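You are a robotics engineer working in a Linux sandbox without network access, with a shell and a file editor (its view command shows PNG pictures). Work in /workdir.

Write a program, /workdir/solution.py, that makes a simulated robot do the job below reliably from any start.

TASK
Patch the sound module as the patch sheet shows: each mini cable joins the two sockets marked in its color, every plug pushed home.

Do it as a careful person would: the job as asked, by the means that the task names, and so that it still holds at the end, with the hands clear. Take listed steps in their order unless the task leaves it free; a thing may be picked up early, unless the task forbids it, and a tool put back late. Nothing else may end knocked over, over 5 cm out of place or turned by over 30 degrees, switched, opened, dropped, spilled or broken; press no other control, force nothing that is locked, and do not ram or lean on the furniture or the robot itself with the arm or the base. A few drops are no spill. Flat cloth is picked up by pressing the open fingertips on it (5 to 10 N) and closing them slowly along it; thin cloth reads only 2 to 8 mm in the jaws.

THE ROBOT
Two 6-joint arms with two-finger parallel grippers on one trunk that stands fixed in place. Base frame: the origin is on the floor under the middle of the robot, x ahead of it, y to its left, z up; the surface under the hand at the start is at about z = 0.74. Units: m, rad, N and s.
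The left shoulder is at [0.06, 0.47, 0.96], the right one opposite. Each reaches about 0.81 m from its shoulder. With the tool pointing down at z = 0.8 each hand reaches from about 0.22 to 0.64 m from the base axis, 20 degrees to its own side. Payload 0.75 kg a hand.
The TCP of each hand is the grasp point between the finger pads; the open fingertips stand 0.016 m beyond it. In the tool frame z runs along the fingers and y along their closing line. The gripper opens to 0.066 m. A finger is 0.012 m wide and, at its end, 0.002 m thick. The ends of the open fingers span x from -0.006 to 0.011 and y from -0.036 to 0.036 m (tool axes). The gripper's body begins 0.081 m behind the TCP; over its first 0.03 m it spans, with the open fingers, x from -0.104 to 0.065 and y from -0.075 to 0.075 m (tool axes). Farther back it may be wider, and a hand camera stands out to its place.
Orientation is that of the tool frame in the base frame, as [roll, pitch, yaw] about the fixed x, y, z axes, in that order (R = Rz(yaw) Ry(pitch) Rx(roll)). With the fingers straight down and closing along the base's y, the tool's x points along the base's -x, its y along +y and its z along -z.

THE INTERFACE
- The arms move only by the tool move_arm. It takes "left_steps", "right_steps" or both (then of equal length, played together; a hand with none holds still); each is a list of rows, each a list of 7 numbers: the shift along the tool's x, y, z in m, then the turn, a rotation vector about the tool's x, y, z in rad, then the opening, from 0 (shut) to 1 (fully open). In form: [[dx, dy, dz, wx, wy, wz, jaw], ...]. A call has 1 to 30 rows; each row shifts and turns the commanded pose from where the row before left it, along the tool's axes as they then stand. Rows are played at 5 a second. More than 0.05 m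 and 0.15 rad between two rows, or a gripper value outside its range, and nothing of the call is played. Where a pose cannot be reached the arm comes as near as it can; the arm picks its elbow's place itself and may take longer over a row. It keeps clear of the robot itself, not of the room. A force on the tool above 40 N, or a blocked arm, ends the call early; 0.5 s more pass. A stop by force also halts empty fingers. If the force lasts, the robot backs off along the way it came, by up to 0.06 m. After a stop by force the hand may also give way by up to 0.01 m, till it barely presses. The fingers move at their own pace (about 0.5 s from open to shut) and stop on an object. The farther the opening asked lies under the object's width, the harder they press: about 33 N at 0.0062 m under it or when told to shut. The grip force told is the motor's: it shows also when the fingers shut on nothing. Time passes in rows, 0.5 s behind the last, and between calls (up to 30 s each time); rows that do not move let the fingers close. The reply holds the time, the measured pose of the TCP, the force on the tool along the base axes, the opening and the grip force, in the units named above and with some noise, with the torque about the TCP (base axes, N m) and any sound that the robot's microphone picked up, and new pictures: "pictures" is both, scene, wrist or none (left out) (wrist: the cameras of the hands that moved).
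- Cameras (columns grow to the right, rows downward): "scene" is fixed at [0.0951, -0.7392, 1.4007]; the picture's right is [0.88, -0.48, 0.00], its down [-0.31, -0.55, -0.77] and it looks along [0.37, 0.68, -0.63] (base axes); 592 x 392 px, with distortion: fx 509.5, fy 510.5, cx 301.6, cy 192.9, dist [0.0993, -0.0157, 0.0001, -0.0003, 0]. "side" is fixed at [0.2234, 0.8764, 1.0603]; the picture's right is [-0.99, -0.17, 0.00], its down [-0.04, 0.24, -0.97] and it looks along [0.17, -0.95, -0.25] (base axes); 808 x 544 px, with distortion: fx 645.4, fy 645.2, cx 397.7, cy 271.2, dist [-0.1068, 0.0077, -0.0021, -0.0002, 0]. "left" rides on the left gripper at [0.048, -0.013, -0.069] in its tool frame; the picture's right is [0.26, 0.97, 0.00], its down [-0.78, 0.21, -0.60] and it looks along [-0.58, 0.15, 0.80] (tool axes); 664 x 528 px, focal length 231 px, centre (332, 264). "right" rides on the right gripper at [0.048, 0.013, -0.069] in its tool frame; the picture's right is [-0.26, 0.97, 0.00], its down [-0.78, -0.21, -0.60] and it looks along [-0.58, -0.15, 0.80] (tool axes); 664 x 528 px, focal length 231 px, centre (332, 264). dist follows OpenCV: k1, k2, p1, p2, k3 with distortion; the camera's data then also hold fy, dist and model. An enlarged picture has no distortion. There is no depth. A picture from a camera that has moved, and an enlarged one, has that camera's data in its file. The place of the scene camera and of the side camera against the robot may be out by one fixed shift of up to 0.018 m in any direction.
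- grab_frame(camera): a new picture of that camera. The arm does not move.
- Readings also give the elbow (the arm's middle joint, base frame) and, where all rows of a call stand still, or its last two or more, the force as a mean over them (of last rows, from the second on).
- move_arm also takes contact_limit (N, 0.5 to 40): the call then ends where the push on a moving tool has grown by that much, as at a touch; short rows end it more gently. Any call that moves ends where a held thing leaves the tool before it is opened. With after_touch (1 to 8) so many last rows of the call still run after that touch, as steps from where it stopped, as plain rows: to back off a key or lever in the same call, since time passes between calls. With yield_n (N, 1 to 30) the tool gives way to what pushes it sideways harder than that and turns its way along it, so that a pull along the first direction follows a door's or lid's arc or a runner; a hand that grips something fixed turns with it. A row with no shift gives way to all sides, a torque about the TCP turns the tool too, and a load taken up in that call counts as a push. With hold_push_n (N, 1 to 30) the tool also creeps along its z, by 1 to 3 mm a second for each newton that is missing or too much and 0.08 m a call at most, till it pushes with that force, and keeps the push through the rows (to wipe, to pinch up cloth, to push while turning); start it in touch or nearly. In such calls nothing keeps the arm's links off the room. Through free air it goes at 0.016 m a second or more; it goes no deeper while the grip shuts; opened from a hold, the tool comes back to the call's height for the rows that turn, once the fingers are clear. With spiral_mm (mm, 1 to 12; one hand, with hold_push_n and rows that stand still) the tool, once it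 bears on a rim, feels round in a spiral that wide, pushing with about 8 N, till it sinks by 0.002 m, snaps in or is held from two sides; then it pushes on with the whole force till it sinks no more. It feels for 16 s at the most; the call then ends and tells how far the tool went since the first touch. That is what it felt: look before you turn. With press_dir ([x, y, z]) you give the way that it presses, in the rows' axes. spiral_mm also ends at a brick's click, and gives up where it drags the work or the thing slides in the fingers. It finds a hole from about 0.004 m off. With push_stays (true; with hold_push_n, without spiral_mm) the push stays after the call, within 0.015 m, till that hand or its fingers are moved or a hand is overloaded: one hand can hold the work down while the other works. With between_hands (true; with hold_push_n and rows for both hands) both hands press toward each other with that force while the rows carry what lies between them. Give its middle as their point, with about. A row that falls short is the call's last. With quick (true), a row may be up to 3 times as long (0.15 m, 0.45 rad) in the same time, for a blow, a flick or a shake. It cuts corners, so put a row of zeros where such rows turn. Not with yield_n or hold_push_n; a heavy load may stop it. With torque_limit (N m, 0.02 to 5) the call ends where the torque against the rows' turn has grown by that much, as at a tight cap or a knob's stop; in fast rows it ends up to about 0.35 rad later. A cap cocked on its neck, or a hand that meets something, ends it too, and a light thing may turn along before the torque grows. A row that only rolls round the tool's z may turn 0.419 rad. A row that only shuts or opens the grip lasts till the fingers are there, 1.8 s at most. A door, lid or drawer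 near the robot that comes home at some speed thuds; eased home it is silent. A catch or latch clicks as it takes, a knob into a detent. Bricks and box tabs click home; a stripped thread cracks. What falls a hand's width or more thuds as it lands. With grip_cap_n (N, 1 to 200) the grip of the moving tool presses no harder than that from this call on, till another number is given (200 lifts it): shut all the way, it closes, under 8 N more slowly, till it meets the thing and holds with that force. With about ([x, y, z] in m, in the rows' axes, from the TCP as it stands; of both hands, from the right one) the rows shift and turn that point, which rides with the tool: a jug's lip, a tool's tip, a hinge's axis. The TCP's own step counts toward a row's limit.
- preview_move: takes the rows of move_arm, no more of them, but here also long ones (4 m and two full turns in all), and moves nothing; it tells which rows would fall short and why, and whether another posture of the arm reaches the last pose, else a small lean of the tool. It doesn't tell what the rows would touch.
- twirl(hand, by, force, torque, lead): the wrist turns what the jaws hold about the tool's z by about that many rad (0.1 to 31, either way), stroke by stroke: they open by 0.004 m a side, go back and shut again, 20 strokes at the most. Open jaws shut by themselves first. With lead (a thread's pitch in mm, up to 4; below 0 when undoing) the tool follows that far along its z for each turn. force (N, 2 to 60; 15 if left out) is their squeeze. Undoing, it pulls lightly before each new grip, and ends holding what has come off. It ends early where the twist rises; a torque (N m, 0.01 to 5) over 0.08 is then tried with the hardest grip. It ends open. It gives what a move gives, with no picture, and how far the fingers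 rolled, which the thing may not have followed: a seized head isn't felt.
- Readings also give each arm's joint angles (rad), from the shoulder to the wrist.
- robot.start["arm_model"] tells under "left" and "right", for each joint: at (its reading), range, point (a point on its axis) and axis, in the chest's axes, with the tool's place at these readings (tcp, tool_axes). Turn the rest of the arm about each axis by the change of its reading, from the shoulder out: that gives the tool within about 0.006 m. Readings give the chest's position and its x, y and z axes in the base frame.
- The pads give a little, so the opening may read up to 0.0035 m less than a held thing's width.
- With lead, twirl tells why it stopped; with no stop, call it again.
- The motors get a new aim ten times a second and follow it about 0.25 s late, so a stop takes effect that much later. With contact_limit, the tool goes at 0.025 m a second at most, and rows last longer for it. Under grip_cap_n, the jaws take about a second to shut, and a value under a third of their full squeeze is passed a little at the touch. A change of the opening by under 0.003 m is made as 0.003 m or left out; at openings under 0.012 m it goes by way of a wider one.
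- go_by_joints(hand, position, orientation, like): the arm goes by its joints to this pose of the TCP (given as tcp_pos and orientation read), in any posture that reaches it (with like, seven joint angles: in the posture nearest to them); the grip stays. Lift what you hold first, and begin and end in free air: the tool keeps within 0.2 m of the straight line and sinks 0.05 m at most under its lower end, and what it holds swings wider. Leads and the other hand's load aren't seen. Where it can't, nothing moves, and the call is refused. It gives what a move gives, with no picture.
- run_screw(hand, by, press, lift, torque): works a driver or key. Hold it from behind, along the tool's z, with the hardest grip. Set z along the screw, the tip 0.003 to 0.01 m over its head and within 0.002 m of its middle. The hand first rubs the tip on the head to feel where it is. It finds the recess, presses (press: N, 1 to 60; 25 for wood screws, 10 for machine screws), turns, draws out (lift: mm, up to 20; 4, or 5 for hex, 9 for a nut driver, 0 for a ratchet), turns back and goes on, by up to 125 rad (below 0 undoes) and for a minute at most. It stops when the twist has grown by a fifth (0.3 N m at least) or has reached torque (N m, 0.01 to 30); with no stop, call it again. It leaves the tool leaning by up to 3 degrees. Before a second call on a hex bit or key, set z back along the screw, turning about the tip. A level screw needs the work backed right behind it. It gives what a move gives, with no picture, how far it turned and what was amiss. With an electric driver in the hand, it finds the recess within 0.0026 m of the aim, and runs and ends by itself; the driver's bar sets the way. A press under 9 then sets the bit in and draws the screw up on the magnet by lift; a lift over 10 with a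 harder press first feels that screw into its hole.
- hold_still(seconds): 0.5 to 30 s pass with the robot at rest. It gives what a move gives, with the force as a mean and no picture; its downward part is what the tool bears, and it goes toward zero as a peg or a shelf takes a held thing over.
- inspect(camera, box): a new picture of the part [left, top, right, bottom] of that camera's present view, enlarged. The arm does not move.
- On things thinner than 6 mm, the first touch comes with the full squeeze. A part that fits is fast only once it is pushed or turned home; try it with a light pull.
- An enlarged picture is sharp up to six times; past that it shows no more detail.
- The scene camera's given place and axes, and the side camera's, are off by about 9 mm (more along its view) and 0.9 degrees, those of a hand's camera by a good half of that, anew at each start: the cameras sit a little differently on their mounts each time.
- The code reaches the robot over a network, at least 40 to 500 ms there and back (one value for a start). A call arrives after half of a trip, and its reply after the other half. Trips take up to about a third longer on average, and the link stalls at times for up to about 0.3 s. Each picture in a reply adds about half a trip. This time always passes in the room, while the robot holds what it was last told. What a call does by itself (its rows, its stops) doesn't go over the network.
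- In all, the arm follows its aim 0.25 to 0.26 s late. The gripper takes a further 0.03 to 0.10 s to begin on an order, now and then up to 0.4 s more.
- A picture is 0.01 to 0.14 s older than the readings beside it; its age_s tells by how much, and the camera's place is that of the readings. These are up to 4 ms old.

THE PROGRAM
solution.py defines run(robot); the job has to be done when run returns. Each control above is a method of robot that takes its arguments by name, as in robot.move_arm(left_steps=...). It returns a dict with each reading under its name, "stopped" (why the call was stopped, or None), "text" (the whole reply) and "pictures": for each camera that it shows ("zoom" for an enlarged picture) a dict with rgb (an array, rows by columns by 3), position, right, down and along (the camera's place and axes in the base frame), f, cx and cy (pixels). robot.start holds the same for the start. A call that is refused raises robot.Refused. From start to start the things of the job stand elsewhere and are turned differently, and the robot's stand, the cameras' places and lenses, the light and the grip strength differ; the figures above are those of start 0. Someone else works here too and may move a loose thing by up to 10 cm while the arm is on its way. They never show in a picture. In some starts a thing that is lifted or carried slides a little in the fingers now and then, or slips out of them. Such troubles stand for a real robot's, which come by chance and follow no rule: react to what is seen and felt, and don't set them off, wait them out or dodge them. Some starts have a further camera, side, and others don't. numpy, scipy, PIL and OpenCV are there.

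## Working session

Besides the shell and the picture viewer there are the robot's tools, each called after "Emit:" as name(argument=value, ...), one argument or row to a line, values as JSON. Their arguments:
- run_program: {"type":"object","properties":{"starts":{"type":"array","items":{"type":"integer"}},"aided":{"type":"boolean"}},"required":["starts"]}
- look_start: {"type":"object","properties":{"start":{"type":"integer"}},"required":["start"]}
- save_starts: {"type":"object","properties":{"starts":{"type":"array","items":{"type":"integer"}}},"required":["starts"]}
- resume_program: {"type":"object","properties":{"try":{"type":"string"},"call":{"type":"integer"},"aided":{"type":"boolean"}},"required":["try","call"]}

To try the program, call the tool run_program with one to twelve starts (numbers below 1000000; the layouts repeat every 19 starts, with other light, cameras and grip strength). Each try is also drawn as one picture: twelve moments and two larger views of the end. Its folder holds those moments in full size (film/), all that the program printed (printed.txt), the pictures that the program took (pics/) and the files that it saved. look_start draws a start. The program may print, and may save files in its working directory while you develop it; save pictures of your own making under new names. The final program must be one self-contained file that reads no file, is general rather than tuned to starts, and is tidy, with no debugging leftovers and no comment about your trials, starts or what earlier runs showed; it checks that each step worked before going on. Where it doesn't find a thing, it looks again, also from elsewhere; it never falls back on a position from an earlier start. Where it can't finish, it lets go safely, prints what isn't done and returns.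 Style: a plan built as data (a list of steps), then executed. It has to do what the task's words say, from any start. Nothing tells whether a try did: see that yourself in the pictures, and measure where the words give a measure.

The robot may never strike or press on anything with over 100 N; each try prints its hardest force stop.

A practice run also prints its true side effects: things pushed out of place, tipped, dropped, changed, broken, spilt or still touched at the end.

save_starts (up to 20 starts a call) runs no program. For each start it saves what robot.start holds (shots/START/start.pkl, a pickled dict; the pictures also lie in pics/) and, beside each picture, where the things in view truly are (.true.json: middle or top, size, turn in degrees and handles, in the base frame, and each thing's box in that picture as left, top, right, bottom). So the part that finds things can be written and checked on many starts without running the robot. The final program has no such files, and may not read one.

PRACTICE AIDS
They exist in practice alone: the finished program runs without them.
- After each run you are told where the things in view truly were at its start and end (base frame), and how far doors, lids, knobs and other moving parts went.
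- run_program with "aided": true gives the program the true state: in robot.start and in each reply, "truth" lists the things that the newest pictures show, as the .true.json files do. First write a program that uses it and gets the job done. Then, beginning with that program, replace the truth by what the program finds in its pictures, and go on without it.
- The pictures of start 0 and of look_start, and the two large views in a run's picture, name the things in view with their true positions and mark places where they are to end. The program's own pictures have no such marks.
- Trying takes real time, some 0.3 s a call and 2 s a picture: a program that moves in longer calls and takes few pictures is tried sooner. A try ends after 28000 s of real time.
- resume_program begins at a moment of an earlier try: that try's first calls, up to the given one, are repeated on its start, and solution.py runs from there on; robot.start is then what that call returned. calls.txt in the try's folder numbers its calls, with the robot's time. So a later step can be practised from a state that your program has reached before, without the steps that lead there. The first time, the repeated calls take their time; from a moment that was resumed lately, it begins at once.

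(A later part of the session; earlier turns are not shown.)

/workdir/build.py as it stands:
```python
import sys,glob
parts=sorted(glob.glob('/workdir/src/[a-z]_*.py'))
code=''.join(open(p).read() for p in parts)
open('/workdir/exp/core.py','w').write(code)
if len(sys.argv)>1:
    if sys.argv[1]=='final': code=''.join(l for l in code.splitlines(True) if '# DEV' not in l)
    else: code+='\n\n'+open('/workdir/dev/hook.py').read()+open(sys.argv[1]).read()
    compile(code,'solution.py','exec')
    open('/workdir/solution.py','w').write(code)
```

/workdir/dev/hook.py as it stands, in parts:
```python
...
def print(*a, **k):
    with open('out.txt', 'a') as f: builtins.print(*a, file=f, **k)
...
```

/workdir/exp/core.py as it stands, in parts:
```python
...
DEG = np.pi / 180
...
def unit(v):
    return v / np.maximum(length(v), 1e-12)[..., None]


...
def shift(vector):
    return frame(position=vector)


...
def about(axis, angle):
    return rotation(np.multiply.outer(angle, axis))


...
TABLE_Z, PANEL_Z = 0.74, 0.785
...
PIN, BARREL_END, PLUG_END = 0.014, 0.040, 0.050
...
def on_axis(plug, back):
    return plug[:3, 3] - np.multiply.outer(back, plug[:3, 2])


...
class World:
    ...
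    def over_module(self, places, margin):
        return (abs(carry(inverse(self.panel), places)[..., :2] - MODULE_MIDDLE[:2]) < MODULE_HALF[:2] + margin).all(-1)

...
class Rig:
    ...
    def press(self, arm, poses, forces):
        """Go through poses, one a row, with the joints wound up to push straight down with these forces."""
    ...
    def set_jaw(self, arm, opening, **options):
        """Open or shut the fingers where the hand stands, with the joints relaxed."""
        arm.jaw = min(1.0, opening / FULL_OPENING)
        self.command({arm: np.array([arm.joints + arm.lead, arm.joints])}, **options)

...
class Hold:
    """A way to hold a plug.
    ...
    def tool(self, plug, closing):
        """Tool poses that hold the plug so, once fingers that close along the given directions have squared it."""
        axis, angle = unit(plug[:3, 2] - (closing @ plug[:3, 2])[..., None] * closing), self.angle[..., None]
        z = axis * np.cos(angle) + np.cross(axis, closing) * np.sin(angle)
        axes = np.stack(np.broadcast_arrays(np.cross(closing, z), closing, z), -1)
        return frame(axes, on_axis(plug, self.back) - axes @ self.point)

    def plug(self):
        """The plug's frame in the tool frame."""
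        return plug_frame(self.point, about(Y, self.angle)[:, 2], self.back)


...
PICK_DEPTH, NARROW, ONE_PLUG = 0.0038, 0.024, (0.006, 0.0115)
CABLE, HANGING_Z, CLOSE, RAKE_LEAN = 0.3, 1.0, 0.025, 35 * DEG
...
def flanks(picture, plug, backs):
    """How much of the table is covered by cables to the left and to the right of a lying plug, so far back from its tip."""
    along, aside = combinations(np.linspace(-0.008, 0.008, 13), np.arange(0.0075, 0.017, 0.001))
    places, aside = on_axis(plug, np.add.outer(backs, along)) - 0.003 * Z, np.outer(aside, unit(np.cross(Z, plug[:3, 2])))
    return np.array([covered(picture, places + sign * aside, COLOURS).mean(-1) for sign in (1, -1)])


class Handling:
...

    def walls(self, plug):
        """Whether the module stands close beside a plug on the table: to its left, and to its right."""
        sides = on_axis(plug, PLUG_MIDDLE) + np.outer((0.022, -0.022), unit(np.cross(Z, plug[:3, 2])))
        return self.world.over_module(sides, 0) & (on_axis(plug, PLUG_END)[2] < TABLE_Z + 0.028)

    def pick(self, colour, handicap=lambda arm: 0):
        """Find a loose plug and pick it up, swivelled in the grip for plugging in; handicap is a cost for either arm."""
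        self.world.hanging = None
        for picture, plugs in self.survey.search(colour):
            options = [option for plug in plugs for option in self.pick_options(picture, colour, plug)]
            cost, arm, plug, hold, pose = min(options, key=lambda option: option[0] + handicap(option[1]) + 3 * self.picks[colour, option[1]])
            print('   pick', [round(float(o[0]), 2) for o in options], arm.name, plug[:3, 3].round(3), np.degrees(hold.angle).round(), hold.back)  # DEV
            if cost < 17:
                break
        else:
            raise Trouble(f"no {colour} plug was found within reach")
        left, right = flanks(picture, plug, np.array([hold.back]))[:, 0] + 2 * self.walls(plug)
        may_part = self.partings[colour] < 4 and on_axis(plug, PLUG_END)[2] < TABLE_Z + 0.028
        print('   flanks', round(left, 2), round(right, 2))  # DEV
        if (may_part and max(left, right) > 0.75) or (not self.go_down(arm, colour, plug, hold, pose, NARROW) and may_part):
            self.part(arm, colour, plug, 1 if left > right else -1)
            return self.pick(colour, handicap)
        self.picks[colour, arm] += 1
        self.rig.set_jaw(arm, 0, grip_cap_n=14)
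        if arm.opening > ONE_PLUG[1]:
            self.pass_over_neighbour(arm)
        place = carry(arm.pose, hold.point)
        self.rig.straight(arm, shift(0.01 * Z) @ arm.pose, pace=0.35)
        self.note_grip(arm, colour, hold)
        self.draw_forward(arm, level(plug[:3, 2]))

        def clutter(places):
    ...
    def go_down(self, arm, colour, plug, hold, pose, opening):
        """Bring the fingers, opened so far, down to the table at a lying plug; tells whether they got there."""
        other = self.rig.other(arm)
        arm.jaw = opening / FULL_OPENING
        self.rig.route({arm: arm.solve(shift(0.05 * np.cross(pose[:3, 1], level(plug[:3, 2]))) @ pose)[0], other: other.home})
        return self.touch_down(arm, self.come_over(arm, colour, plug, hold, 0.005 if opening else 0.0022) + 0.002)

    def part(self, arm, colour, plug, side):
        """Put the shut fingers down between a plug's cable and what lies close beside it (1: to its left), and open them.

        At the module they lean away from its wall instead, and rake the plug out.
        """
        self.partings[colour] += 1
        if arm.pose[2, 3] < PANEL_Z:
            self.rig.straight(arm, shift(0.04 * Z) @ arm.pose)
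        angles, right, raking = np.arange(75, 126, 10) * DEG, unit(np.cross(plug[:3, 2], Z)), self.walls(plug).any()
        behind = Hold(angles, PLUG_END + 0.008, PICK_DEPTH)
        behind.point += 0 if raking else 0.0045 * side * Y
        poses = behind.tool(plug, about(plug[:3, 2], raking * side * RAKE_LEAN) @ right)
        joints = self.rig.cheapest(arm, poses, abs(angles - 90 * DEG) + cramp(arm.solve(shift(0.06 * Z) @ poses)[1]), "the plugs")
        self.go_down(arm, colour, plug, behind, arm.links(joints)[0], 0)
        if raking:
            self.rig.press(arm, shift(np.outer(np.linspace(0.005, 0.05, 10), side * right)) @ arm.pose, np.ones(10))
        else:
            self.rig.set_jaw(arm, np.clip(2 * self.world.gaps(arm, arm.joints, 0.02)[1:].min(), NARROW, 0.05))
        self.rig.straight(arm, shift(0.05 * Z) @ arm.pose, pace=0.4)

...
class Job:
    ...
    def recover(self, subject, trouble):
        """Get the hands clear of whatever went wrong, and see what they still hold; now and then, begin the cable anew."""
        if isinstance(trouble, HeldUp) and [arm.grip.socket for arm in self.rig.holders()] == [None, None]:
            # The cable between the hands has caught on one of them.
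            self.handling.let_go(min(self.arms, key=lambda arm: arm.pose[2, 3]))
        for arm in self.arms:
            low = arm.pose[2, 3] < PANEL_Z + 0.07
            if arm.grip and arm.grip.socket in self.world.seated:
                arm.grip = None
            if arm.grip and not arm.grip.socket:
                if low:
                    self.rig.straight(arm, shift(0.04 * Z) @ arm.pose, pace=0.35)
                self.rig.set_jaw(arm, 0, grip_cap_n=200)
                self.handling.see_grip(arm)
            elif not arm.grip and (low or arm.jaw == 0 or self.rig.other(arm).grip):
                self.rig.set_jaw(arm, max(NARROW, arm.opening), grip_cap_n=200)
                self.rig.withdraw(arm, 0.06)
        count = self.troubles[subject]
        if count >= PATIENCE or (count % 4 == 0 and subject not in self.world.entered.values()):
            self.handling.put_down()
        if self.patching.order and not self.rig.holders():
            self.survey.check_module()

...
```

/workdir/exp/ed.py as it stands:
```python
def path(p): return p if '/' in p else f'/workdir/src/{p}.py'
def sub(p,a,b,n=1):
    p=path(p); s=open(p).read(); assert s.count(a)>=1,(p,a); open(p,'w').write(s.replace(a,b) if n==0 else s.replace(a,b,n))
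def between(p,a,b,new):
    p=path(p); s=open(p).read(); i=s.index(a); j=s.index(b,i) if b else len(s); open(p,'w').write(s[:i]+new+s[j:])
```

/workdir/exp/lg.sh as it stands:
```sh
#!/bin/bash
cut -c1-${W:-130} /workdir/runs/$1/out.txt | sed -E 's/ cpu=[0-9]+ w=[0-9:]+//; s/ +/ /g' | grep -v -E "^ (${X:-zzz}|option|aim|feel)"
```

```bash
cd /workdir; for s in 2109 2129 2131 2123 2132 2114 2118 2122; do echo "== $s"; W=120 X="grip|swivel|resting|order|swept" exp/lg.sh 036_start$s | grep -v -E "^(plugs| \[)" | head -48; done
```

```text
== 2109
swept [ 0.094 0.196 -0.028] [-9.9 9.3 8.7]
swept [ 0.046 0.207 -0.028] [-10.1 14.9 17. ]
swept [ 0.082 0.197 -0.028] [-7.4 10.1 8.3]
[23 t=51] pick green
 pick [5.97, inf, 7.19, inf] left [0.46 0.163 0.743] 85.0 0.024499999999999997
 flanks 2.0 0.0
[25 t=53] part left
 over [ -5. -4.9 -27.6] [0.4659 0.1657 0.7467] [-0.92 -0.39 -0.03] [ 5.5 -2.1 -2.5]
 over [ -1.2 6.3 -13. ] [0.4651 0.1661 0.7465] [-0.92 -0.38 -0.02] [-4.8 2.3 2.2]
 over [0.4 0.1 0.8] [0.4655 0.1663 0.7471] [-0.92 -0.38 -0.02] [-4.3 2.2 1.9]
 touch 10.2 short 3.2 0.759 [-5.9 2.7 3.3]
[34 t=66] pick green
 pick [5.36, inf, 0.86, inf] left [0.443 0.206 0.742] 85.0 0.024499999999999997
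 flanks 0.0 0.0
 over [ -4.2 3.6 -45.6] [0.4491 0.211 0.7422] [-0.97 -0.25 0.02] [ 5.8 -3.8 -2.8]
 over [-1.7 2.9 -0.7] [0.4493 0.2146 0.7421] [-0.98 -0.21 0. ] [-6.5 2.9 5.4]
 touch 11.7 short 7.5 0.7591 [-17. 10. 20.]
 shut 0.01 [ 3.7 -1.5 -2.7]
[44 t=79] swivel left
RESULT green True 0 {'green': 1} 88.6
== 2129
swept [ 0.054 0.187 -0.031] [-4.8 3.5 2. ]
swept [ 0.005 0.196 -0.033] [-2.7 3.6 1.7]
swept [ 0.038 0.187 -0.033] [-4.9 4.3 3.3]
[23 t=50] pick green
 pick [3.58, 8.94, 4.73, 9.32] left [0.326 0.096 0.735] 95.0 0.0215
 flanks 0.0 0.05
 over [ 6. -15.6 -37.8] [0.3183 0.0867 0.7381] [-0.96 0.26 0.01] [ 1. -1.4 1.6]
 over [ -1.9 -0.1 -13.2] [0.3182 0.0839 0.7405] [-0.97 0.26 0.01] [-3. 4. 2.2]
 over [ 0.8 -1.8 -5.1] [0.3176 0.0833 0.74 ] [-0.97 0.26 -0. ] [-6.8 15.1 12.1]
 over [ 2.8 -3. -2.6] [0.3173 0.0836 0.7391] [-0.97 0.26 -0.03] [-8.6 21.4 18.6]
 over [ 3.4 -3.2 -1.7] [0.3171 0.0832 0.7397] [-0.97 0.26 -0.03] [-7.3 18.5 19.1]
 STOPPED 36 stopped in row 3 (left hand): the force on the tool passed its limit at 45 N (the readings are from after 
 touch 12.7 short 8.9 0.7596 [-1.8 5.7 5.4]
 shut 0.0092 [ 1.5 -1.3 -3.1]
[39 t=65] swivel left
 STOPPED 41 stopped in row 4 (left hand): the held thing left the tool; the commanded pose is now the measured one
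green: the green cable slipped out of the left hand
[41 t=71] recover green
 module [[-0.01, -0.007], [0.006, 0.005]]
[46 t=77] pick green
 pick [5.17, 8.57, 4.8, 7.55] right [0.298 0.114 0.74 ] 105.0 0.024499999999999997
 flanks 0.0 0.4
 over [ 6.4 21.4 -25. ] [0.2908 0.1301 0.7491] [-1. -0.08 0.06] [-3.6 -8. 1.3]
 over [ 2.9 -3.7 -17.9] [0.2902 0.13 0.7484] [-1. -0.08 0.05] [-3.9 -9.1 2.1]
 over [-0.8 3. 5.5] [0.2917 0.1291 0.7474] [-0.99 -0.13 0.05] [1. 6.7 8.3]
 over [-0.6 1.5 0. ] [0.291 0.1292 0.747 ] [-0.99 -0.15 0.04] [1.3 4. 0.3]
 SHORT 57 n: row 2 (row 2: joint 2 at its end (1 is at the shoulder); short by 0.008 m and 0.017 rad)
 touch 11.0 short 8.0 0.7649 [ 5.3 11.2 0.6]
 shut 0.0102 [ 3.8 11.4 -1.8]
[61 t=97] swivel right
 SHORT 63 n: row 19 (row 19: the arm would meet the robot's body; short by 0.004 m and 0.035 rad)
green: a move ended early (it fell short)
[64 t=110] recover green
RESULT green True 2 {} 113.5
== 2131
swept [ 0.025 0.187 -0.033] [-5.3 4.2 3.3]
swept [-0.024 0.197 -0.032] [-4.3 2.2 2.5]
swept [ 0.01 0.187 -0.032] [-5.7 2.8 3.5]
[23 t=54] pick green
 pick [7.37, inf, 8.95, inf] left [0.475 0.234 0.737] 85.0 0.024499999999999997
 flanks 0.98 0.38
[25 t=56] part left
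 over [ -3.1 -2.8 -41.2] [0.4759 0.2304 0.7407] [-1. 0.08 -0.01] [2. 0. 2.3]
 over [ 0.8 -3.9 1.8] [0.4759 0.228 0.7414] [-0.99 0.1 -0.03] [-6.1 4.7 3.6]
 over [ 1. -2.8 -0.5] [0.4769 0.2279 0.7423] [-1. 0.09 -0.01] [-5.2 5.6 0.5]
 over [-0.5 -2.5 -3.9] [0.4785 0.2281 0.74 ] [-1. 0.08 0.01] [-6.8 7.6 4.7]
 over [ 3.9 -3.8 3.5] [0.476 0.2278 0.7461] [-1. 0.1 -0.01] [-9.6 12.5 10. ]
 over [ 0.1 -3.6 2.1] [0.4779 0.2277 0.7451] [-1. 0.08 -0. ] [10.6 2.2 -0.9]
 over [ 0.2 -1.9 -3.7] [0.477 0.2283 0.7418] [-1. 0.09 -0.02] [-4.4 9.8 -0.5]
 touch 14.7 short 11.4 0.765 [-11.3 18.4 17.5]
[42 t=78] pick green
 pick [6.71, inf, 7.73, inf] left [0.48 0.241 0.735] 85.0 0.024499999999999997
 flanks 0.97 0.36
[44 t=80] part left
 over [ 0.9 -11.9 -35.1] [0.4767 0.2292 0.743 ] [-1. 0.08 -0.01] [ 1.3 -1.3 1.8]
 over [ 1.7 0.5 -19.1] [0.4772 0.2295 0.7414] [-1. 0.09 -0.01] [-2.3 0.7 2.2]
 over [-2.4 -2.9 0. ] [0.4775 0.2283 0.7416] [-0.99 0.11 0.02] [-0.2 0.7 6.8]
 over [-1.2 -2.4 -0. ] [0.4783 0.2275 0.7421] [-1. 0.08 0.02] [-9.8 9.4 7.3]
 over [-1.3 -2.3 0.7] [0.4808 0.2268 0.7407] [-1. 0.07 -0.02] [-11.7 10.8 7.6]
 touch 10.3 short 8.6 0.761 [-7.3 10.1 13. ]
[57 t=98] pick green
 pick [5.6, inf, 3.21, inf] left [0.475 0.232 0.732] 105.0 0.024499999999999997
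 flanks 2.0 0.0
[59 t=99] part left
 over [ 8.9 -20.1 -26.4] [0.4601 0.2219 0.7403] [-0.97 0.25 -0.02] [1.2 0. 1.2]
 over [ -6.9 7.3 -16.1] [0.464 0.2184 0.7376] [-0.96 0.29 0.01] [ 5.7 -1.8 -3. ]
 over [ 1.2 -0.1 -1.5] [0.4634 0.2192 0.7419] [-0.96 0.28 0.01] [-6.2 3.8 3.9]
 touch 12.5 short 2.2 0.7517 [-4.8 5.8 7.5]
[68 t=115] pick green
 pick [5.48, inf, 5.35, inf] left [0.485 0.27 0.738] 95.0 0.024499999999999997
 flanks 0.0 0.38
 over [ -5.3 -6. -40.5] [0.4849 0.2626 0.7397] [-0.83 0.56 -0. ] [ 6. -3.3 -2.2]
 over [ 0.6 -1.9 5.1] [0.483 0.262 0.744] [-0.82 0.57 0.03] [-3.9 2.6 1.1]
 over [-3. 0.6 -2.5] [0.4846 0.2611 0.7403] [-0.82 0.57 0.01] [ 5.5 -2. -3.4]
 touch 13.5 short 7.0 0.7577 [-8.3 4. 9.5]
 neighbour 0.0123
 touch 9.8 short 2.6 0.7584 [-6.1 2.9 7. ]
 shut 0.0096 [ 0.8 -0.7 -3.1]
[85 t=138] swivel left
RESULT green True 0 {'green': 3} 152.0
== 2123
swept [ 0.046 0.189 -0.033] [-8.2 5.9 4. ]
swept [-0.003 0.198 -0.033] [-6.4 3.7 2.1]
swept [ 0.032 0.188 -0.031] [-7.5 5.7 3.3]
[23 t=48] pick green
 pick [6.78, inf] left [0.447 0.12 0.74 ] 85.0 0.024499999999999997
 flanks 2.0 0.02
[25 t=50] part left
 over [ 5.9 -8.6 -32.1] [0.441 0.1143 0.7426] [-1. 0.09 -0. ] [ 1.9 -0.5 1.7]
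 over [ -2.8 4.8 -16.3] [0.4421 0.1139 0.7414] [-0.99 0.12 0.03] [-4.7 3.8 3. ]
 over [-0.2 0.9 -0.4] [0.4429 0.1132 0.7393] [-0.99 0.1 -0.03] [-4.5 3.8 2.9]
 touch 11.4 short 3.7 0.753 [-11.7 11.6 8.5]
[34 t=61] pick green
 pick [8.48, inf, 8.55, inf] left [0.458 0.188 0.742] 85.0 0.024499999999999997
 flanks 0.0 0.64
 over [ -4. -1.1 -45. ] [0.4592 0.1828 0.7424] [-0.84 0.54 0.03] [ 6.7 -5.4 -1. ]
 over [-1.9 -3.9 -1.6] [0.4591 0.1807 0.7427] [-0.83 0.56 0.03] [-7.3 6.6 7.7]
 touch 12.6 short 5.5 0.7573 [-6.4 5.7 14.3]
 neighbour 0.0211
 touch 8.0 short 2.2 0.7576 [-4.8 2.3 7.4]
 shut 0.0207 [ 6.4 -5. -3.9]
green: the left hand did not get the green plug alone
[49 t=79] recover green
 module [[0.003, -0.002], [-0.001, 0.001]]
[54 t=84] pick green
 pick [5.5, inf, 5.48, inf] left [0.461 0.182 0.74 ] 95.0 0.024499999999999997
 flanks 0.0 0.71
 over [ -2.7 -1.5 -43.7] [0.4626 0.1779 0.7389] [-0.81 0.59 0. ] [ 2.5 -1.5 1.8]
 over [ 1.1 -1.4 -0.7] [0.461 0.1768 0.7454] [-0.81 0.58 0.1 ] [-6.3 5.7 7.1]
 touch 11.7 short 2.0 0.7556 [-5.5 6.7 4.1]
 neighbour 0.0211
 touch 6.5 short 2.2 0.756 [-4.6 2.8 0.9]
 shut 0.0207 [ 1.4 -0.4 -2.7]
green: the left hand did not get the green plug alone
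[69 t=103] recover green
 module [[0.004, -0.002], [-0.001, 0.001]]
[74 t=108] pick green
 pick [5.22, inf, 6.17, inf] left [0.476 0.18 0.737] 95.0 0.024499999999999997
 flanks 0.8 0.05
[76 t=112] part left
 over [ -4.2 -9. -38.2] [0.4746 0.1727 0.7417] [-0.89 0.45 0.02] [ 6.7 -4.3 -2. ]
 over [ -0.3 0.8 -19.6] [0.4757 0.1729 0.7416] [-0.89 0.46 0.03] [-4.7 3.8 2.5]
 over [-0.3 0.7 0.7] [0.4759 0.1723 0.7417] [-0.89 0.46 0.03] [-4.4 3.6 1.9]
 touch 10.3 short 4.9 0.7559 [-9.4 7.1 8.8]
[85 t=123] pick green
 pick [0.67, inf, 4.16, inf] left [0.462 0.179 0.74 ] 95.0 0.024499999999999997
 flanks 0.0 0.01
 over [ -0.6 -3.4 -41.8] [0.461 0.1756 0.743 ] [-0.78 0.62 0.06] [ 6.3 -4.8 -2.7]
 over [-2.7 -0.9 1.1] [0.4614 0.1744 0.7444] [-0.78 0.62 0.06] [ 1.4 -1.6 2.5]
== 2132
 STOPPED 13 stopped in row 6 (right hand): the force on the tool passed its limit at 42 N (the readings are from after
swept [-0.002 -0.251 -0.025] [3.3 2.9 5. ]
 STOPPED 17 stopped in row 6 (right hand): the force on the tool passed its limit at 48 N (the readings are from after
swept [-0.054 -0.253 -0.025] [ 1.2 1.3 -0.1]
 STOPPED 21 stopped in row 6 (right hand): the force on the tool passed its limit at 46 N (the readings are from after
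swept [-0.015 -0.255 -0.025] [-0.1 -3.6 6.7]
[23 t=42] pick blue
 pick [inf, 5.25, 21.76, 5.89] right [ 0.321 -0.175 0.731] 85.0 0.024499999999999997
 flanks 0.0 0.35
 over [-20. -13.4 -35.2] [ 0.3394 -0.1885 0.741 ] [-0.99 0.13 0.02] [1. 0.7 1.1]
 over [ -3.3 0.2 -13.2] [ 0.342 -0.1865 0.7433] [-0.99 0.14 0.01] [-3.1 -1.7 2.3]
 over [ 1.3 -0.7 -0.4] [ 0.3419 -0.187 0.7445] [-0.99 0.14 0.02] [-3.9 -2.8 3. ]
 touch 11.4 short 6.5 0.76 [-9.9 -9.1 18.8]
 neighbour 0.0147
 touch 7.6 short 1.4 0.7596 [-2. -0.8 2.1]
 shut 0.0102 [ 4.6 3.4 -2.9]
[40 t=60] swivel right
RESULT blue True 0 {} 70.7
== 2114
swept [ 0.038 -0.186 -0.032] [-8.8 -4.6 1.6]
swept [-0.012 -0.196 -0.033] [-5.3 -4.3 1.7]
swept [ 0.021 -0.185 -0.034] [-6.1 -3.9 1.4]
[23 t=52] pick blue
 pick [30.24, 11.12, 25.91, 5.96] right [ 0.477 -0.08 0.734] 75.0 0.0215
 flanks 0.0 2.08
[25 t=54] part right
 over [ 13.9 10.8 -28.8] [ 0.4636 -0.0703 0.7408] [-0.89 0.45 -0. ] [0.6 0.6 1.3]
 over [ 0.4 -10.6 -20.1] [ 0.4633 -0.0703 0.7374] [-0.9 0.44 0. ] [-4.2 -3.1 1.6]
 over [ 0.9 -0.3 -1. ] [ 0.4643 -0.07 0.738 ] [-0.9 0.44 -0. ] [-4.4 -3.1 2.6]
 touch 12.0 short 3.7 0.7498 [-5. -2.3 3.5]
[34 t=68] pick blue
 pick [inf, 4.7, inf, 0.63] right [ 0.45 -0.128 0.733] 85.0 0.024499999999999997
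 flanks 0.0 0.0
 over [ 0.5 1.8 -38. ] [ 0.4492 -0.1271 0.7374] [-0.93 0.37 -0.02] [0.9 1.6 2.3]
 over [ 2.3 -0.6 -3.9] [ 0.4488 -0.126 0.7366] [-0.93 0.37 -0.03] [-2.1 -2.4 1.1]
 touch 14.9 short 6.3 0.7534 [-13.3 -10.7 11. ]
 neighbour 0.014
 touch 9.9 short 3.3 0.7545 [-2.8 -2.8 0.6]
 shut 0.01 [ 7. 5. -3.9]
[50 t=87] swivel right
RESULT blue True 0 {'blue': 1} 99.6
== 2118
swept [ 0.042 -0.187 -0.031] [-3.1 -3.5 1.4]
swept [-0.008 -0.2 -0.032] [ -4.4 -15.6 14.7]
swept [ 0.029 -0.188 -0.032] [-4.5 -9.6 7.6]
[23 t=49] pick blue
 pick [16.52, 8.62] right [ 0.28 -0.079 0.728] 85.0 0.024499999999999997
 flanks 0.0 3.0
[29 t=56] part right
 not seen 0.025
 not seen 0.045
 not seen 0.07
blue: the blue plug is not where it was expected
[36 t=66] recover blue
 module [[0.016, -0.003], [-0.005, 0.005]]
[41 t=70] pick blue
 pick [13.74, 9.9] right [ 0.279 -0.076 0.745] 85.0 0.024499999999999997
 flanks 0.75 2.0
[43 t=74] part right
 over [ 2.7 3.2 -36.2] [ 0.2754 -0.0723 0.7393] [-0.99 -0.1 -0.06] [1.6 0.1 2.2]
 over [ -1.6 -4. -14.7] [ 0.2755 -0.0703 0.7399] [-0.99 -0.12 -0.06] [-2.9 -3.6 1.8]
 over [ 0.7 -1.7 -3.4] [ 0.2753 -0.071 0.7392] [-0.99 -0.12 -0.05] [ -4.5 -10.2 6.1]
 over [1.9 1.4 2.8] [ 0.2754 -0.0713 0.7406] [-0.99 -0.12 -0.06] [-0.5 -4.2 3.2]
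 touch 8.2 short 2.4 0.7542 [ -7.2 -14.5 9.2]
[54 t=86] pick blue
 pick [8.74, 6.09, 9.17, 5.75] right [ 0.292 -0.128 0.739] 85.0 0.024499999999999997
 flanks 0.92 0.0
[56 t=88] part right
 over [ 0.5 1.2 -47.5] [ 0.2925 -0.1258 0.7403] [-0.94 -0.35 -0. ] [ 1.5 3.1 -1. ]
 over [-3.8 3.2 6.7] [ 0.2917 -0.1206 0.7447] [-0.94 -0.34 -0. ] [-6.3 -9.6 13. ]
 over [-2.5 0.1 4. ] [ 0.292 -0.1209 0.7451] [-0.94 -0.34 0.01] [-1.4 -0.8 -3.4]
 over [-2. -1.9 -3.6] [ 0.2928 -0.1212 0.7452] [-0.94 -0.33 0.07] [ 0.1 0.3 -2.8]
 over [0.4 1.2 0.5] [ 0.2932 -0.1219 0.7445] [-0.93 -0.36 0.05] [-2.5 -3.3 2.5]
 touch 10.5 short 7.2 0.7593 [-7.8 -8.8 13.2]
[69 t=103] pick blue
 pick [4.23, 0.48, 10.1, 3.45] right [ 0.295 -0.145 0.735] 85.0 0.024499999999999997
 flanks 0.0 0.0
 over [ -3.4 -2.9 -34.5] [ 0.2969 -0.1424 0.7393] [-0.97 -0.23 0.01] [0.5 1.2 1.2]
 over [-0.6 2.1 0.4] [ 0.2969 -0.1419 0.7403] [-0.97 -0.24 0. ] [-3. -2.8 1.9]
 touch 10.6 short 5.8 0.7557 [-10.5 -10.1 12.9]
 neighbour 0.0156
 touch 7.9 short 1.7 0.7557 [-3.1 -3.8 1.5]
 shut 0.0097 [ 0. 0.4 -3.5]
[84 t=120] swivel right
RESULT blue True 1 {'blue': 3} 135.3
== 2122
swept [ 0.053 -0.189 -0.033] [-6.3 -2.4 3. ]
swept [ 0.005 -0.198 -0.032] [-4.5 -6.7 5.1]
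swept [ 0.039 -0.186 -0.033] [-5.1 -3.5 1.6]
[23 t=48] pick blue
 pick [inf, 7.69] right [ 0.447 -0.147 0.735] 95.0 0.024499999999999997
 flanks 0.35 0.95
[25 t=50] part right
 over [ -1.2 3.7 -36.3] [ 0.4469 -0.1442 0.7453] [-0.96 -0.28 0.03] [-5. -4.8 1.2]
 STOPPED 28 stopped in row 2 (right hand): the force on the tool passed its limit at 44 N (the readings are from after
blue: a move ended early (stopped in row 2 (right hand): the force on the tool passed its limit at 44 N (the readings ar
[28 t=54] recover blue
 module [[-0.003, -0.002], [-0.003, 0.006]]
[33 t=59] pick blue
 pick [inf, 7.65, inf, 8.74] right [ 0.448 -0.151 0.737] 105.0 0.024499999999999997
 flanks 0.37 0.96
[35 t=63] part right
 over [ -2.7 8.8 -34.3] [ 0.4503 -0.1415 0.7429] [-0.97 -0.25 -0. ] [ 3.3 4.1 -2.6]
 over [ 1. 4.6 -3.4] [ 0.4504 -0.1397 0.7445] [-0.97 -0.24 -0. ] [ -9.1 -13.2 9. ]
 over [ 2.1 5.8 -1.5] [ 0.4506 -0.1398 0.7445] [-0.97 -0.24 -0.01] [ -7.9 -13.7 12.5]
 over [ 2.3 6. -1.5] [ 0.4505 -0.1396 0.7448] [-0.97 -0.24 0. ] [ -9.2 -18.2 14.7]
 over [ 2.2 6.3 -1.3] [ 0.4507 -0.1396 0.7448] [-0.97 -0.24 -0. ] [-10.3 -22.3 16.3]
 over [ 2.4 6.6 -0.8] [ 0.4506 -0.1397 0.7448] [-0.97 -0.24 -0. ] [ -8.9 -25.2 17. ]
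 over [ 2.5 7. -0.1] [ 0.4506 -0.1396 0.7453] [-0.97 -0.24 0. ] [ -9.7 -29.8 19.6]
blue: the right hand does not get over the blue plug
[50 t=76] recover blue
 STOPPED 51 stopped in row 1 (right hand): the force on the tool passed its limit at 49 N (the readings are from after
 module [[-0.002, 0.003], [-0.002, 0.009]]
[55 t=80] pick blue
 pick [inf, 6.79, inf, 9.47] right [ 0.444 -0.151 0.737] 95.0 0.024499999999999997
 flanks 0.37 0.99
[57 t=85] part right
 over [ -5.1 9.1 -39.9] [ 0.4481 -0.1409 0.7434] [-0.97 -0.22 -0.02] [ 4.2 4.4 -3.3]
 over [ -0.4 0.6 -14.5] [ 0.4474 -0.1396 0.7451] [-0.98 -0.22 -0. ] [-2.3 -3.4 2. ]
 over [-0.1 0.3 1.2] [ 0.4473 -0.1384 0.7456] [-0.98 -0.22 -0.01] [-3.5 -3.7 2.3]
 touch 9.8 short 4.9 0.7613 [-14.1 -15.5 13.5]
[66 t=97] pick blue
 pick [inf, 6.29, inf, 4.54] right [ 0.439 -0.138 0.735] 85.0 0.024499999999999997
 flanks 0.0 2.0
[68 t=99] part right
 over [ 6.2 16.6 -27.2] [ 0.4292 -0.1285 0.7411] [-0.98 -0.2 -0.01] [1. 0.1 2.4]
 over [ -2.1 -8.8 -14.9] [ 0.431 -0.125 0.7362] [-0.98 -0.16 -0.11] [-5.3 -3. 1.7]
 over [ 2.8 -1.1 -0.7] [ 0.4312 -0.1273 0.7409] [-0.98 -0.2 -0.02] [-0.3 -0.5 1.3]
 touch 11.7 short 4.0 0.7539 [-1.4 0.2 1.6]
[77 t=111] pick blue
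 pick [inf, 5.51, inf, 5.67] right [ 0.453 -0.178 0.74 ] 85.0 0.024499999999999997
 flanks 0.3 0.85
 over [ 3.2 4.9 -40.1] [ 0.4511 -0.1734 0.7426] [-0.99 0.11 0.01] [1.4 1.3 1.4]
 over [-0.7 1.5 -1.4] [ 0.4513 -0.1717 0.7433] [-0.99 0.12 0.01] [-1.8 -2.5 5. ]
```

```bash
cd /workdir; cat > /tmp/e4.py <<'E'
import sys; sys.path.insert(0,'/workdir/exp')
from ed import *
between('i_hold','    def walls(self, plug):','    def pick(self, colour','''    def wall_side(self, plug, room):
        """The side on which the module leaves a plug on the table less than this room: 1 for its left, -1 for its right, else 0."""
        sides = on_axis(plug, BARREL_END) + np.outer((room, -room), unit(np.cross(Z, plug[:3, 2])))
        return (1, -1) @ self.world.over_module(sides, 0).astype(int)

''')
between('i_hold','''        left, right = flanks(picture, plug, np.array([hold.back]))[:, 0]''','''        self.picks[colour, arm] += 1''','''        left, right = flanks(picture, plug, np.array([hold.back]))[:, 0]
        may_part = self.partings[colour] < 4 and on_axis(plug, PLUG_END)[2] < TABLE_Z + 0.028
        hemmed_in = max(left, right) > 0.75 or self.wall_side(plug, 0.028)
        print('   flanks', round(left, 2), round(right, 2), self.wall_side(plug, 0.028), self.wall_side(plug, 0.048))  # DEV
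        if (may_part and hemmed_in) or (not self.go_down(arm, colour, plug, hold, pose, NARROW) and may_part):
            self.part(arm, colour, plug, 1 if left > right else -1)
            return self.pick(colour, handicap)
''')
sub('i_hold','''        angles, right, raking = np.arange(75, 126, 10) * DEG, unit(np.cross(plug[:3, 2], Z)), self.walls(plug).any()
        behind = Hold(angles, PLUG_END + 0.008, PICK_DEPTH)
        behind.point += 0 if raking else 0.0045 * side * Y
        poses = behind.tool(plug, about(plug[:3, 2], raking * side * RAKE_LEAN) @ right)
''','''        angles, right, wall = np.arange(75, 126, 10) * DEG, unit(np.cross(plug[:3, 2], Z)), self.wall_side(plug, 0.048)
        behind = Hold(angles, PLUG_END + 0.008, PICK_DEPTH)
        behind.point += 0 if wall else 0.0045 * side * Y
        poses = behind.tool(plug, about(plug[:3, 2], wall * RAKE_LEAN) @ right)
''')
sub('i_hold','''        if raking:
            self.rig.press(arm, shift(np.outer(np.linspace(0.005, 0.05, 10), side * right)) @ arm.pose, np.ones(10))''','''        if wall:
            self.rig.press(arm, shift(np.outer(np.linspace(0.005, 0.05, 10), wall * right)) @ arm.pose, np.ones(10))''')
sub('i_hold','At the module they lean away','Near the module they lean away')
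sub('k_job','self.rig.set_jaw(arm, max(NARROW, arm.opening), grip_cap_n=200)','self.rig.set_jaw(arm, np.clip(NARROW, arm.opening, arm.opening + 0.013), grip_cap_n=200)')
E
python3 /tmp/e4.py; python3 build.py; W=125 X="grip|resting" exp/lg.sh 034_start64 | awk '/pick blue/{f=1} /hover/{if(f) exit} f' | head -130
```

```text
[392 t=726] pick blue
 pick [1.73, 1.34, 1.38, 1.42] right [ 0.352 -0.035 0.729] 105.0 0.024499999999999997
 flanks 0.0 0.0
 over [ 12.8 8.1 -29. ] [ 0.3386 -0.028 0.7423] [-1. -0.03 -0.03] [-0.5 0.8 1.5]
 over [ 3.3 -1.7 -18.4] [ 0.3359 -0.0297 0.7426] [-1. -0.02 0.03] [-1. -1. 1.5]
 over [-2.4 2.4 2. ] [ 0.339 -0.0286 0.7428] [-1. -0.02 0. ] [0.2 1.1 1.7]
 touch 9.0 short 4.0 0.7577 [-3.7 -7.7 9.1]
 shut 0.0099 [ 2.7 4.4 -2.7]
[405 t=746] swivel right
 swivel 0.0175 48.9 [-4. 2.6 14.4]
 swivel 0.0282 53.3 [-6.2 -0.4 15.8]
 swivel 0.034 55.7 [-4.9 -0.2 22. ]
 swivel 0.0092 45.3 [0.6 1. 2.8]
[416 t=767] lift right
[419 t=782] take_hanging left
 approach 0 28 0.051 [-0.57 -0.07 1.82 -0.85 0.81 0.54] [0.41 0.02 0.973] [ 0. -0. -1.]
 approach -20 28 0.05 [-0.38 0.73 0.84 -1.2 1.69 0.25] [0.413 0.034 1.016] [-0.64 -0.03 -0.77]
 home [-55. -3.2 57.3] 0.1 [-0.64 -0.03 -0.77] [-7.3 2.5 -2.5]
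 home [-15. 0.1 13.6] 0.3 [-0.64 -0.03 -0.77] [ 9.6 -5.2 1. ]
 home [-5. -0.5 -0.3] 1.6 [-0.65 0. -0.76] [ 4. -2.2 1. ]
 home [-5.6 1. -0.9] 0.2 [-0.64 -0.02 -0.76] [-7.4 5.3 -0.7]
 home [-5.9 1.5 -1.2] 0.0 [-0.64 0.01 -0.77] [-6.3 4.8 -1.1]
 home [-6.5 1.5 -1.7] 0.0 [-0.64 0.03 -0.77] [-7. 3.6 -0.7]
 home [-6.3 1.4 -2.3] 0.0 [-0.63 0.06 -0.78] [-8.3 5.6 -0.7]
 home [-6.7 0.2 -3.1] 0.0 [-0.62 0.07 -0.79] [-8.6 4.9 -1. ]
blue: the left hand does not get round the blue plug
[440 t=810] recover blue
[444 t=814] take_hanging left
 approach -40 28 0.051 [-0.4 0.57 0.9 -0.94 1.66 0.89] [0.41 0.02 0.973] [ 0. -0. -1.]
 approach 0 35 0.048 [-0.4 0.45 1.32 -1.21 1.36 0.22] [0.411 0.023 1.01 ] [-0.61 -0.12 -0.79]
 home [-57.8 -2.5 50.2] 1.2 [-0.61 -0.13 -0.78] [ 7.7 -2.6 0.4]
 home [-16. 0.5 13. ] 1.4 [-0.61 -0.14 -0.78] [-5.9 3.6 -0.8]
 home [-11.1 -3.8 6. ] 3.6 [-0.63 -0.07 -0.77] [-5.5 3.7 0.2]
blue: the left hand pushes the blue plug away
[456 t=834] recover blue
[460 t=839] take_hanging left
 approach -20 0 0.07 [-0.49 -0.08 2.27 -1.85 0.78 2.2 ] [0.41 0.02 0.973] [ 0. -0. -1.]
 approach -50 0 0.07 [-0.37 0.55 1.48 -1.54 1.45 1.35] [0.412 0.023 1.01 ] [-0.63 -0.03 -0.77]
 home [-71.7 -5.4 20.4] 1.6 [-0.64 0. -0.77] [-5.8 0.7 0.1]
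 home [-21.6 0.3 5.1] 4.5 [-0.64 -0.1 -0.77] [-4.6 2.8 1. ]
 home [ 1.5 -0.3 -1. ] 4.6 [-0.63 -0.02 -0.77] [2. 0. 2.1]
 home [ 0.7 0.2 -0.2] 0.5 [-0.64 -0.01 -0.77] [-6.6 3.4 -0.2]
 shut 0.0097 [-0.5 -0.5 0.4]
[475 t=864] take_hanging left
[475 t=864] spread
 approach -10 28 0.026 [-0.49 0.75 0.6 -0.91 1.76 -0.02] [0.4 0.037 1. ] [-0.57 0.22 -0.79]
 home [-58.8 -2.4 52.5] 1.5 [-0.57 0.19 -0.8 ] [-7.6 3.9 -3.1]
 home [-24.7 -5.8 17.5] 0.3 [-0.56 0.23 -0.8 ] [10.6 -5.5 2.3]
 home [-19.8 -12.9 3. ] 0.3 [-0.55 0.23 -0.8 ] [ 2.2 -1.9 1.8]
blue: the left hand pushes the blue plug away
[489 t=893] recover blue
[493 t=898] take_hanging left
 approach 30 21 0.036 [-1.08 -0.15 1.86 0.52 0.64 -1.16] [0.41 0.02 0.973] [ 0. -0. -1.]
 approach -20 35 0.052 [-0.39 0.78 0.83 -1.28 1.71 0.18] [0.406 0.029 1.016] [-0.65 -0.01 -0.76]
 home [-54.4 -1.8 58.2] 2.0 [-0.61 -0.02 -0.79] [-9.6 2.5 -2.1]
 home [-16.5 4.4 13.5] 1.3 [-0.62 -0.02 -0.79] [ 7.6 -4.7 -0.1]
 home [-10.6 -3.2 2.4] 0.8 [-0.62 -0.01 -0.78] [0.4 0.1 1.2]
blue: the left hand pushes the blue plug away
[505 t=921] recover blue
[509 t=926] put_down
[509 t=926] lift right
[515 t=947] pick blue
 pick [inf, -0.74] right [ 0.373 -0.231 0.738] 85.0 0.024499999999999997
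 flanks 0.0 0.0
 over [ -1.4 8.8 -43.9] [ 0.3666 -0.2271 0.7377] [-0.32 -0.95 0.01] [-3.5 -3.9 0.3]
 over [-0.6 3.2 -0.2] [ 0.3643 -0.2255 0.7396] [-0.31 -0.95 0. ] [0.1 0.9 1.4]
 touch 11.2 short 5.2 0.7544 [-6.2 -7.3 16.9]
 shut 0.0099 [ 2.9 3.6 -3.4]
[526 t=967] swivel right
 swivel 0.0074 48.0 [-2.2 -1.9 3.1]
[531 t=979] lift right
[533 t=988] take_hanging left
 approach -20 28 0.051 [-0.43 0.19 1.48 -0.94 1.23 0.83] [0.41 0.02 0.973] [ 0. -0. -1.]
 approach -20 35 0.033 [-0.49 0.66 0.69 -0.84 1.58 0.23] [0.447 0.024 1.007] [-0.21 0.18 -0.96]
 home [-55.3 -2.4 53.6] 23.7 [-0.29 0.48 -0.83] [-9.3 5.1 -4.1]
blue: the left hand cannot go straight there
[539 t=998] recover blue
[543 t=1003] take_hanging left
 approach 50 21 0.036 [-1.3 0.04 1.65 0.84 1.02 -1.73] [0.41 0.02 0.973] [ 0. -0. -1.]
 approach 30 35 0.012 [-0.95 0.49 0.76 0.23 1.48 -0.88] [0.445 0.039 1.011] [-0.28 0.45 -0.85]
 home [-53.9 4.4 55.4] 1.4 [-0.29 0.46 -0.84] [-6. 7.3 -4.7]
 home [-14.5 -0.5 11.4] 0.3 [-0.29 0.46 -0.84] [ 0.4 -1.3 2.3]
 home [ 1.6 -1. -1.9] 1.3 [-0.3 0.46 -0.83] [ 0.6 -1. 2.1]
 shut 0.0078 [ 0.4 -0.4 0.2]
[556 t=1026] spread
```

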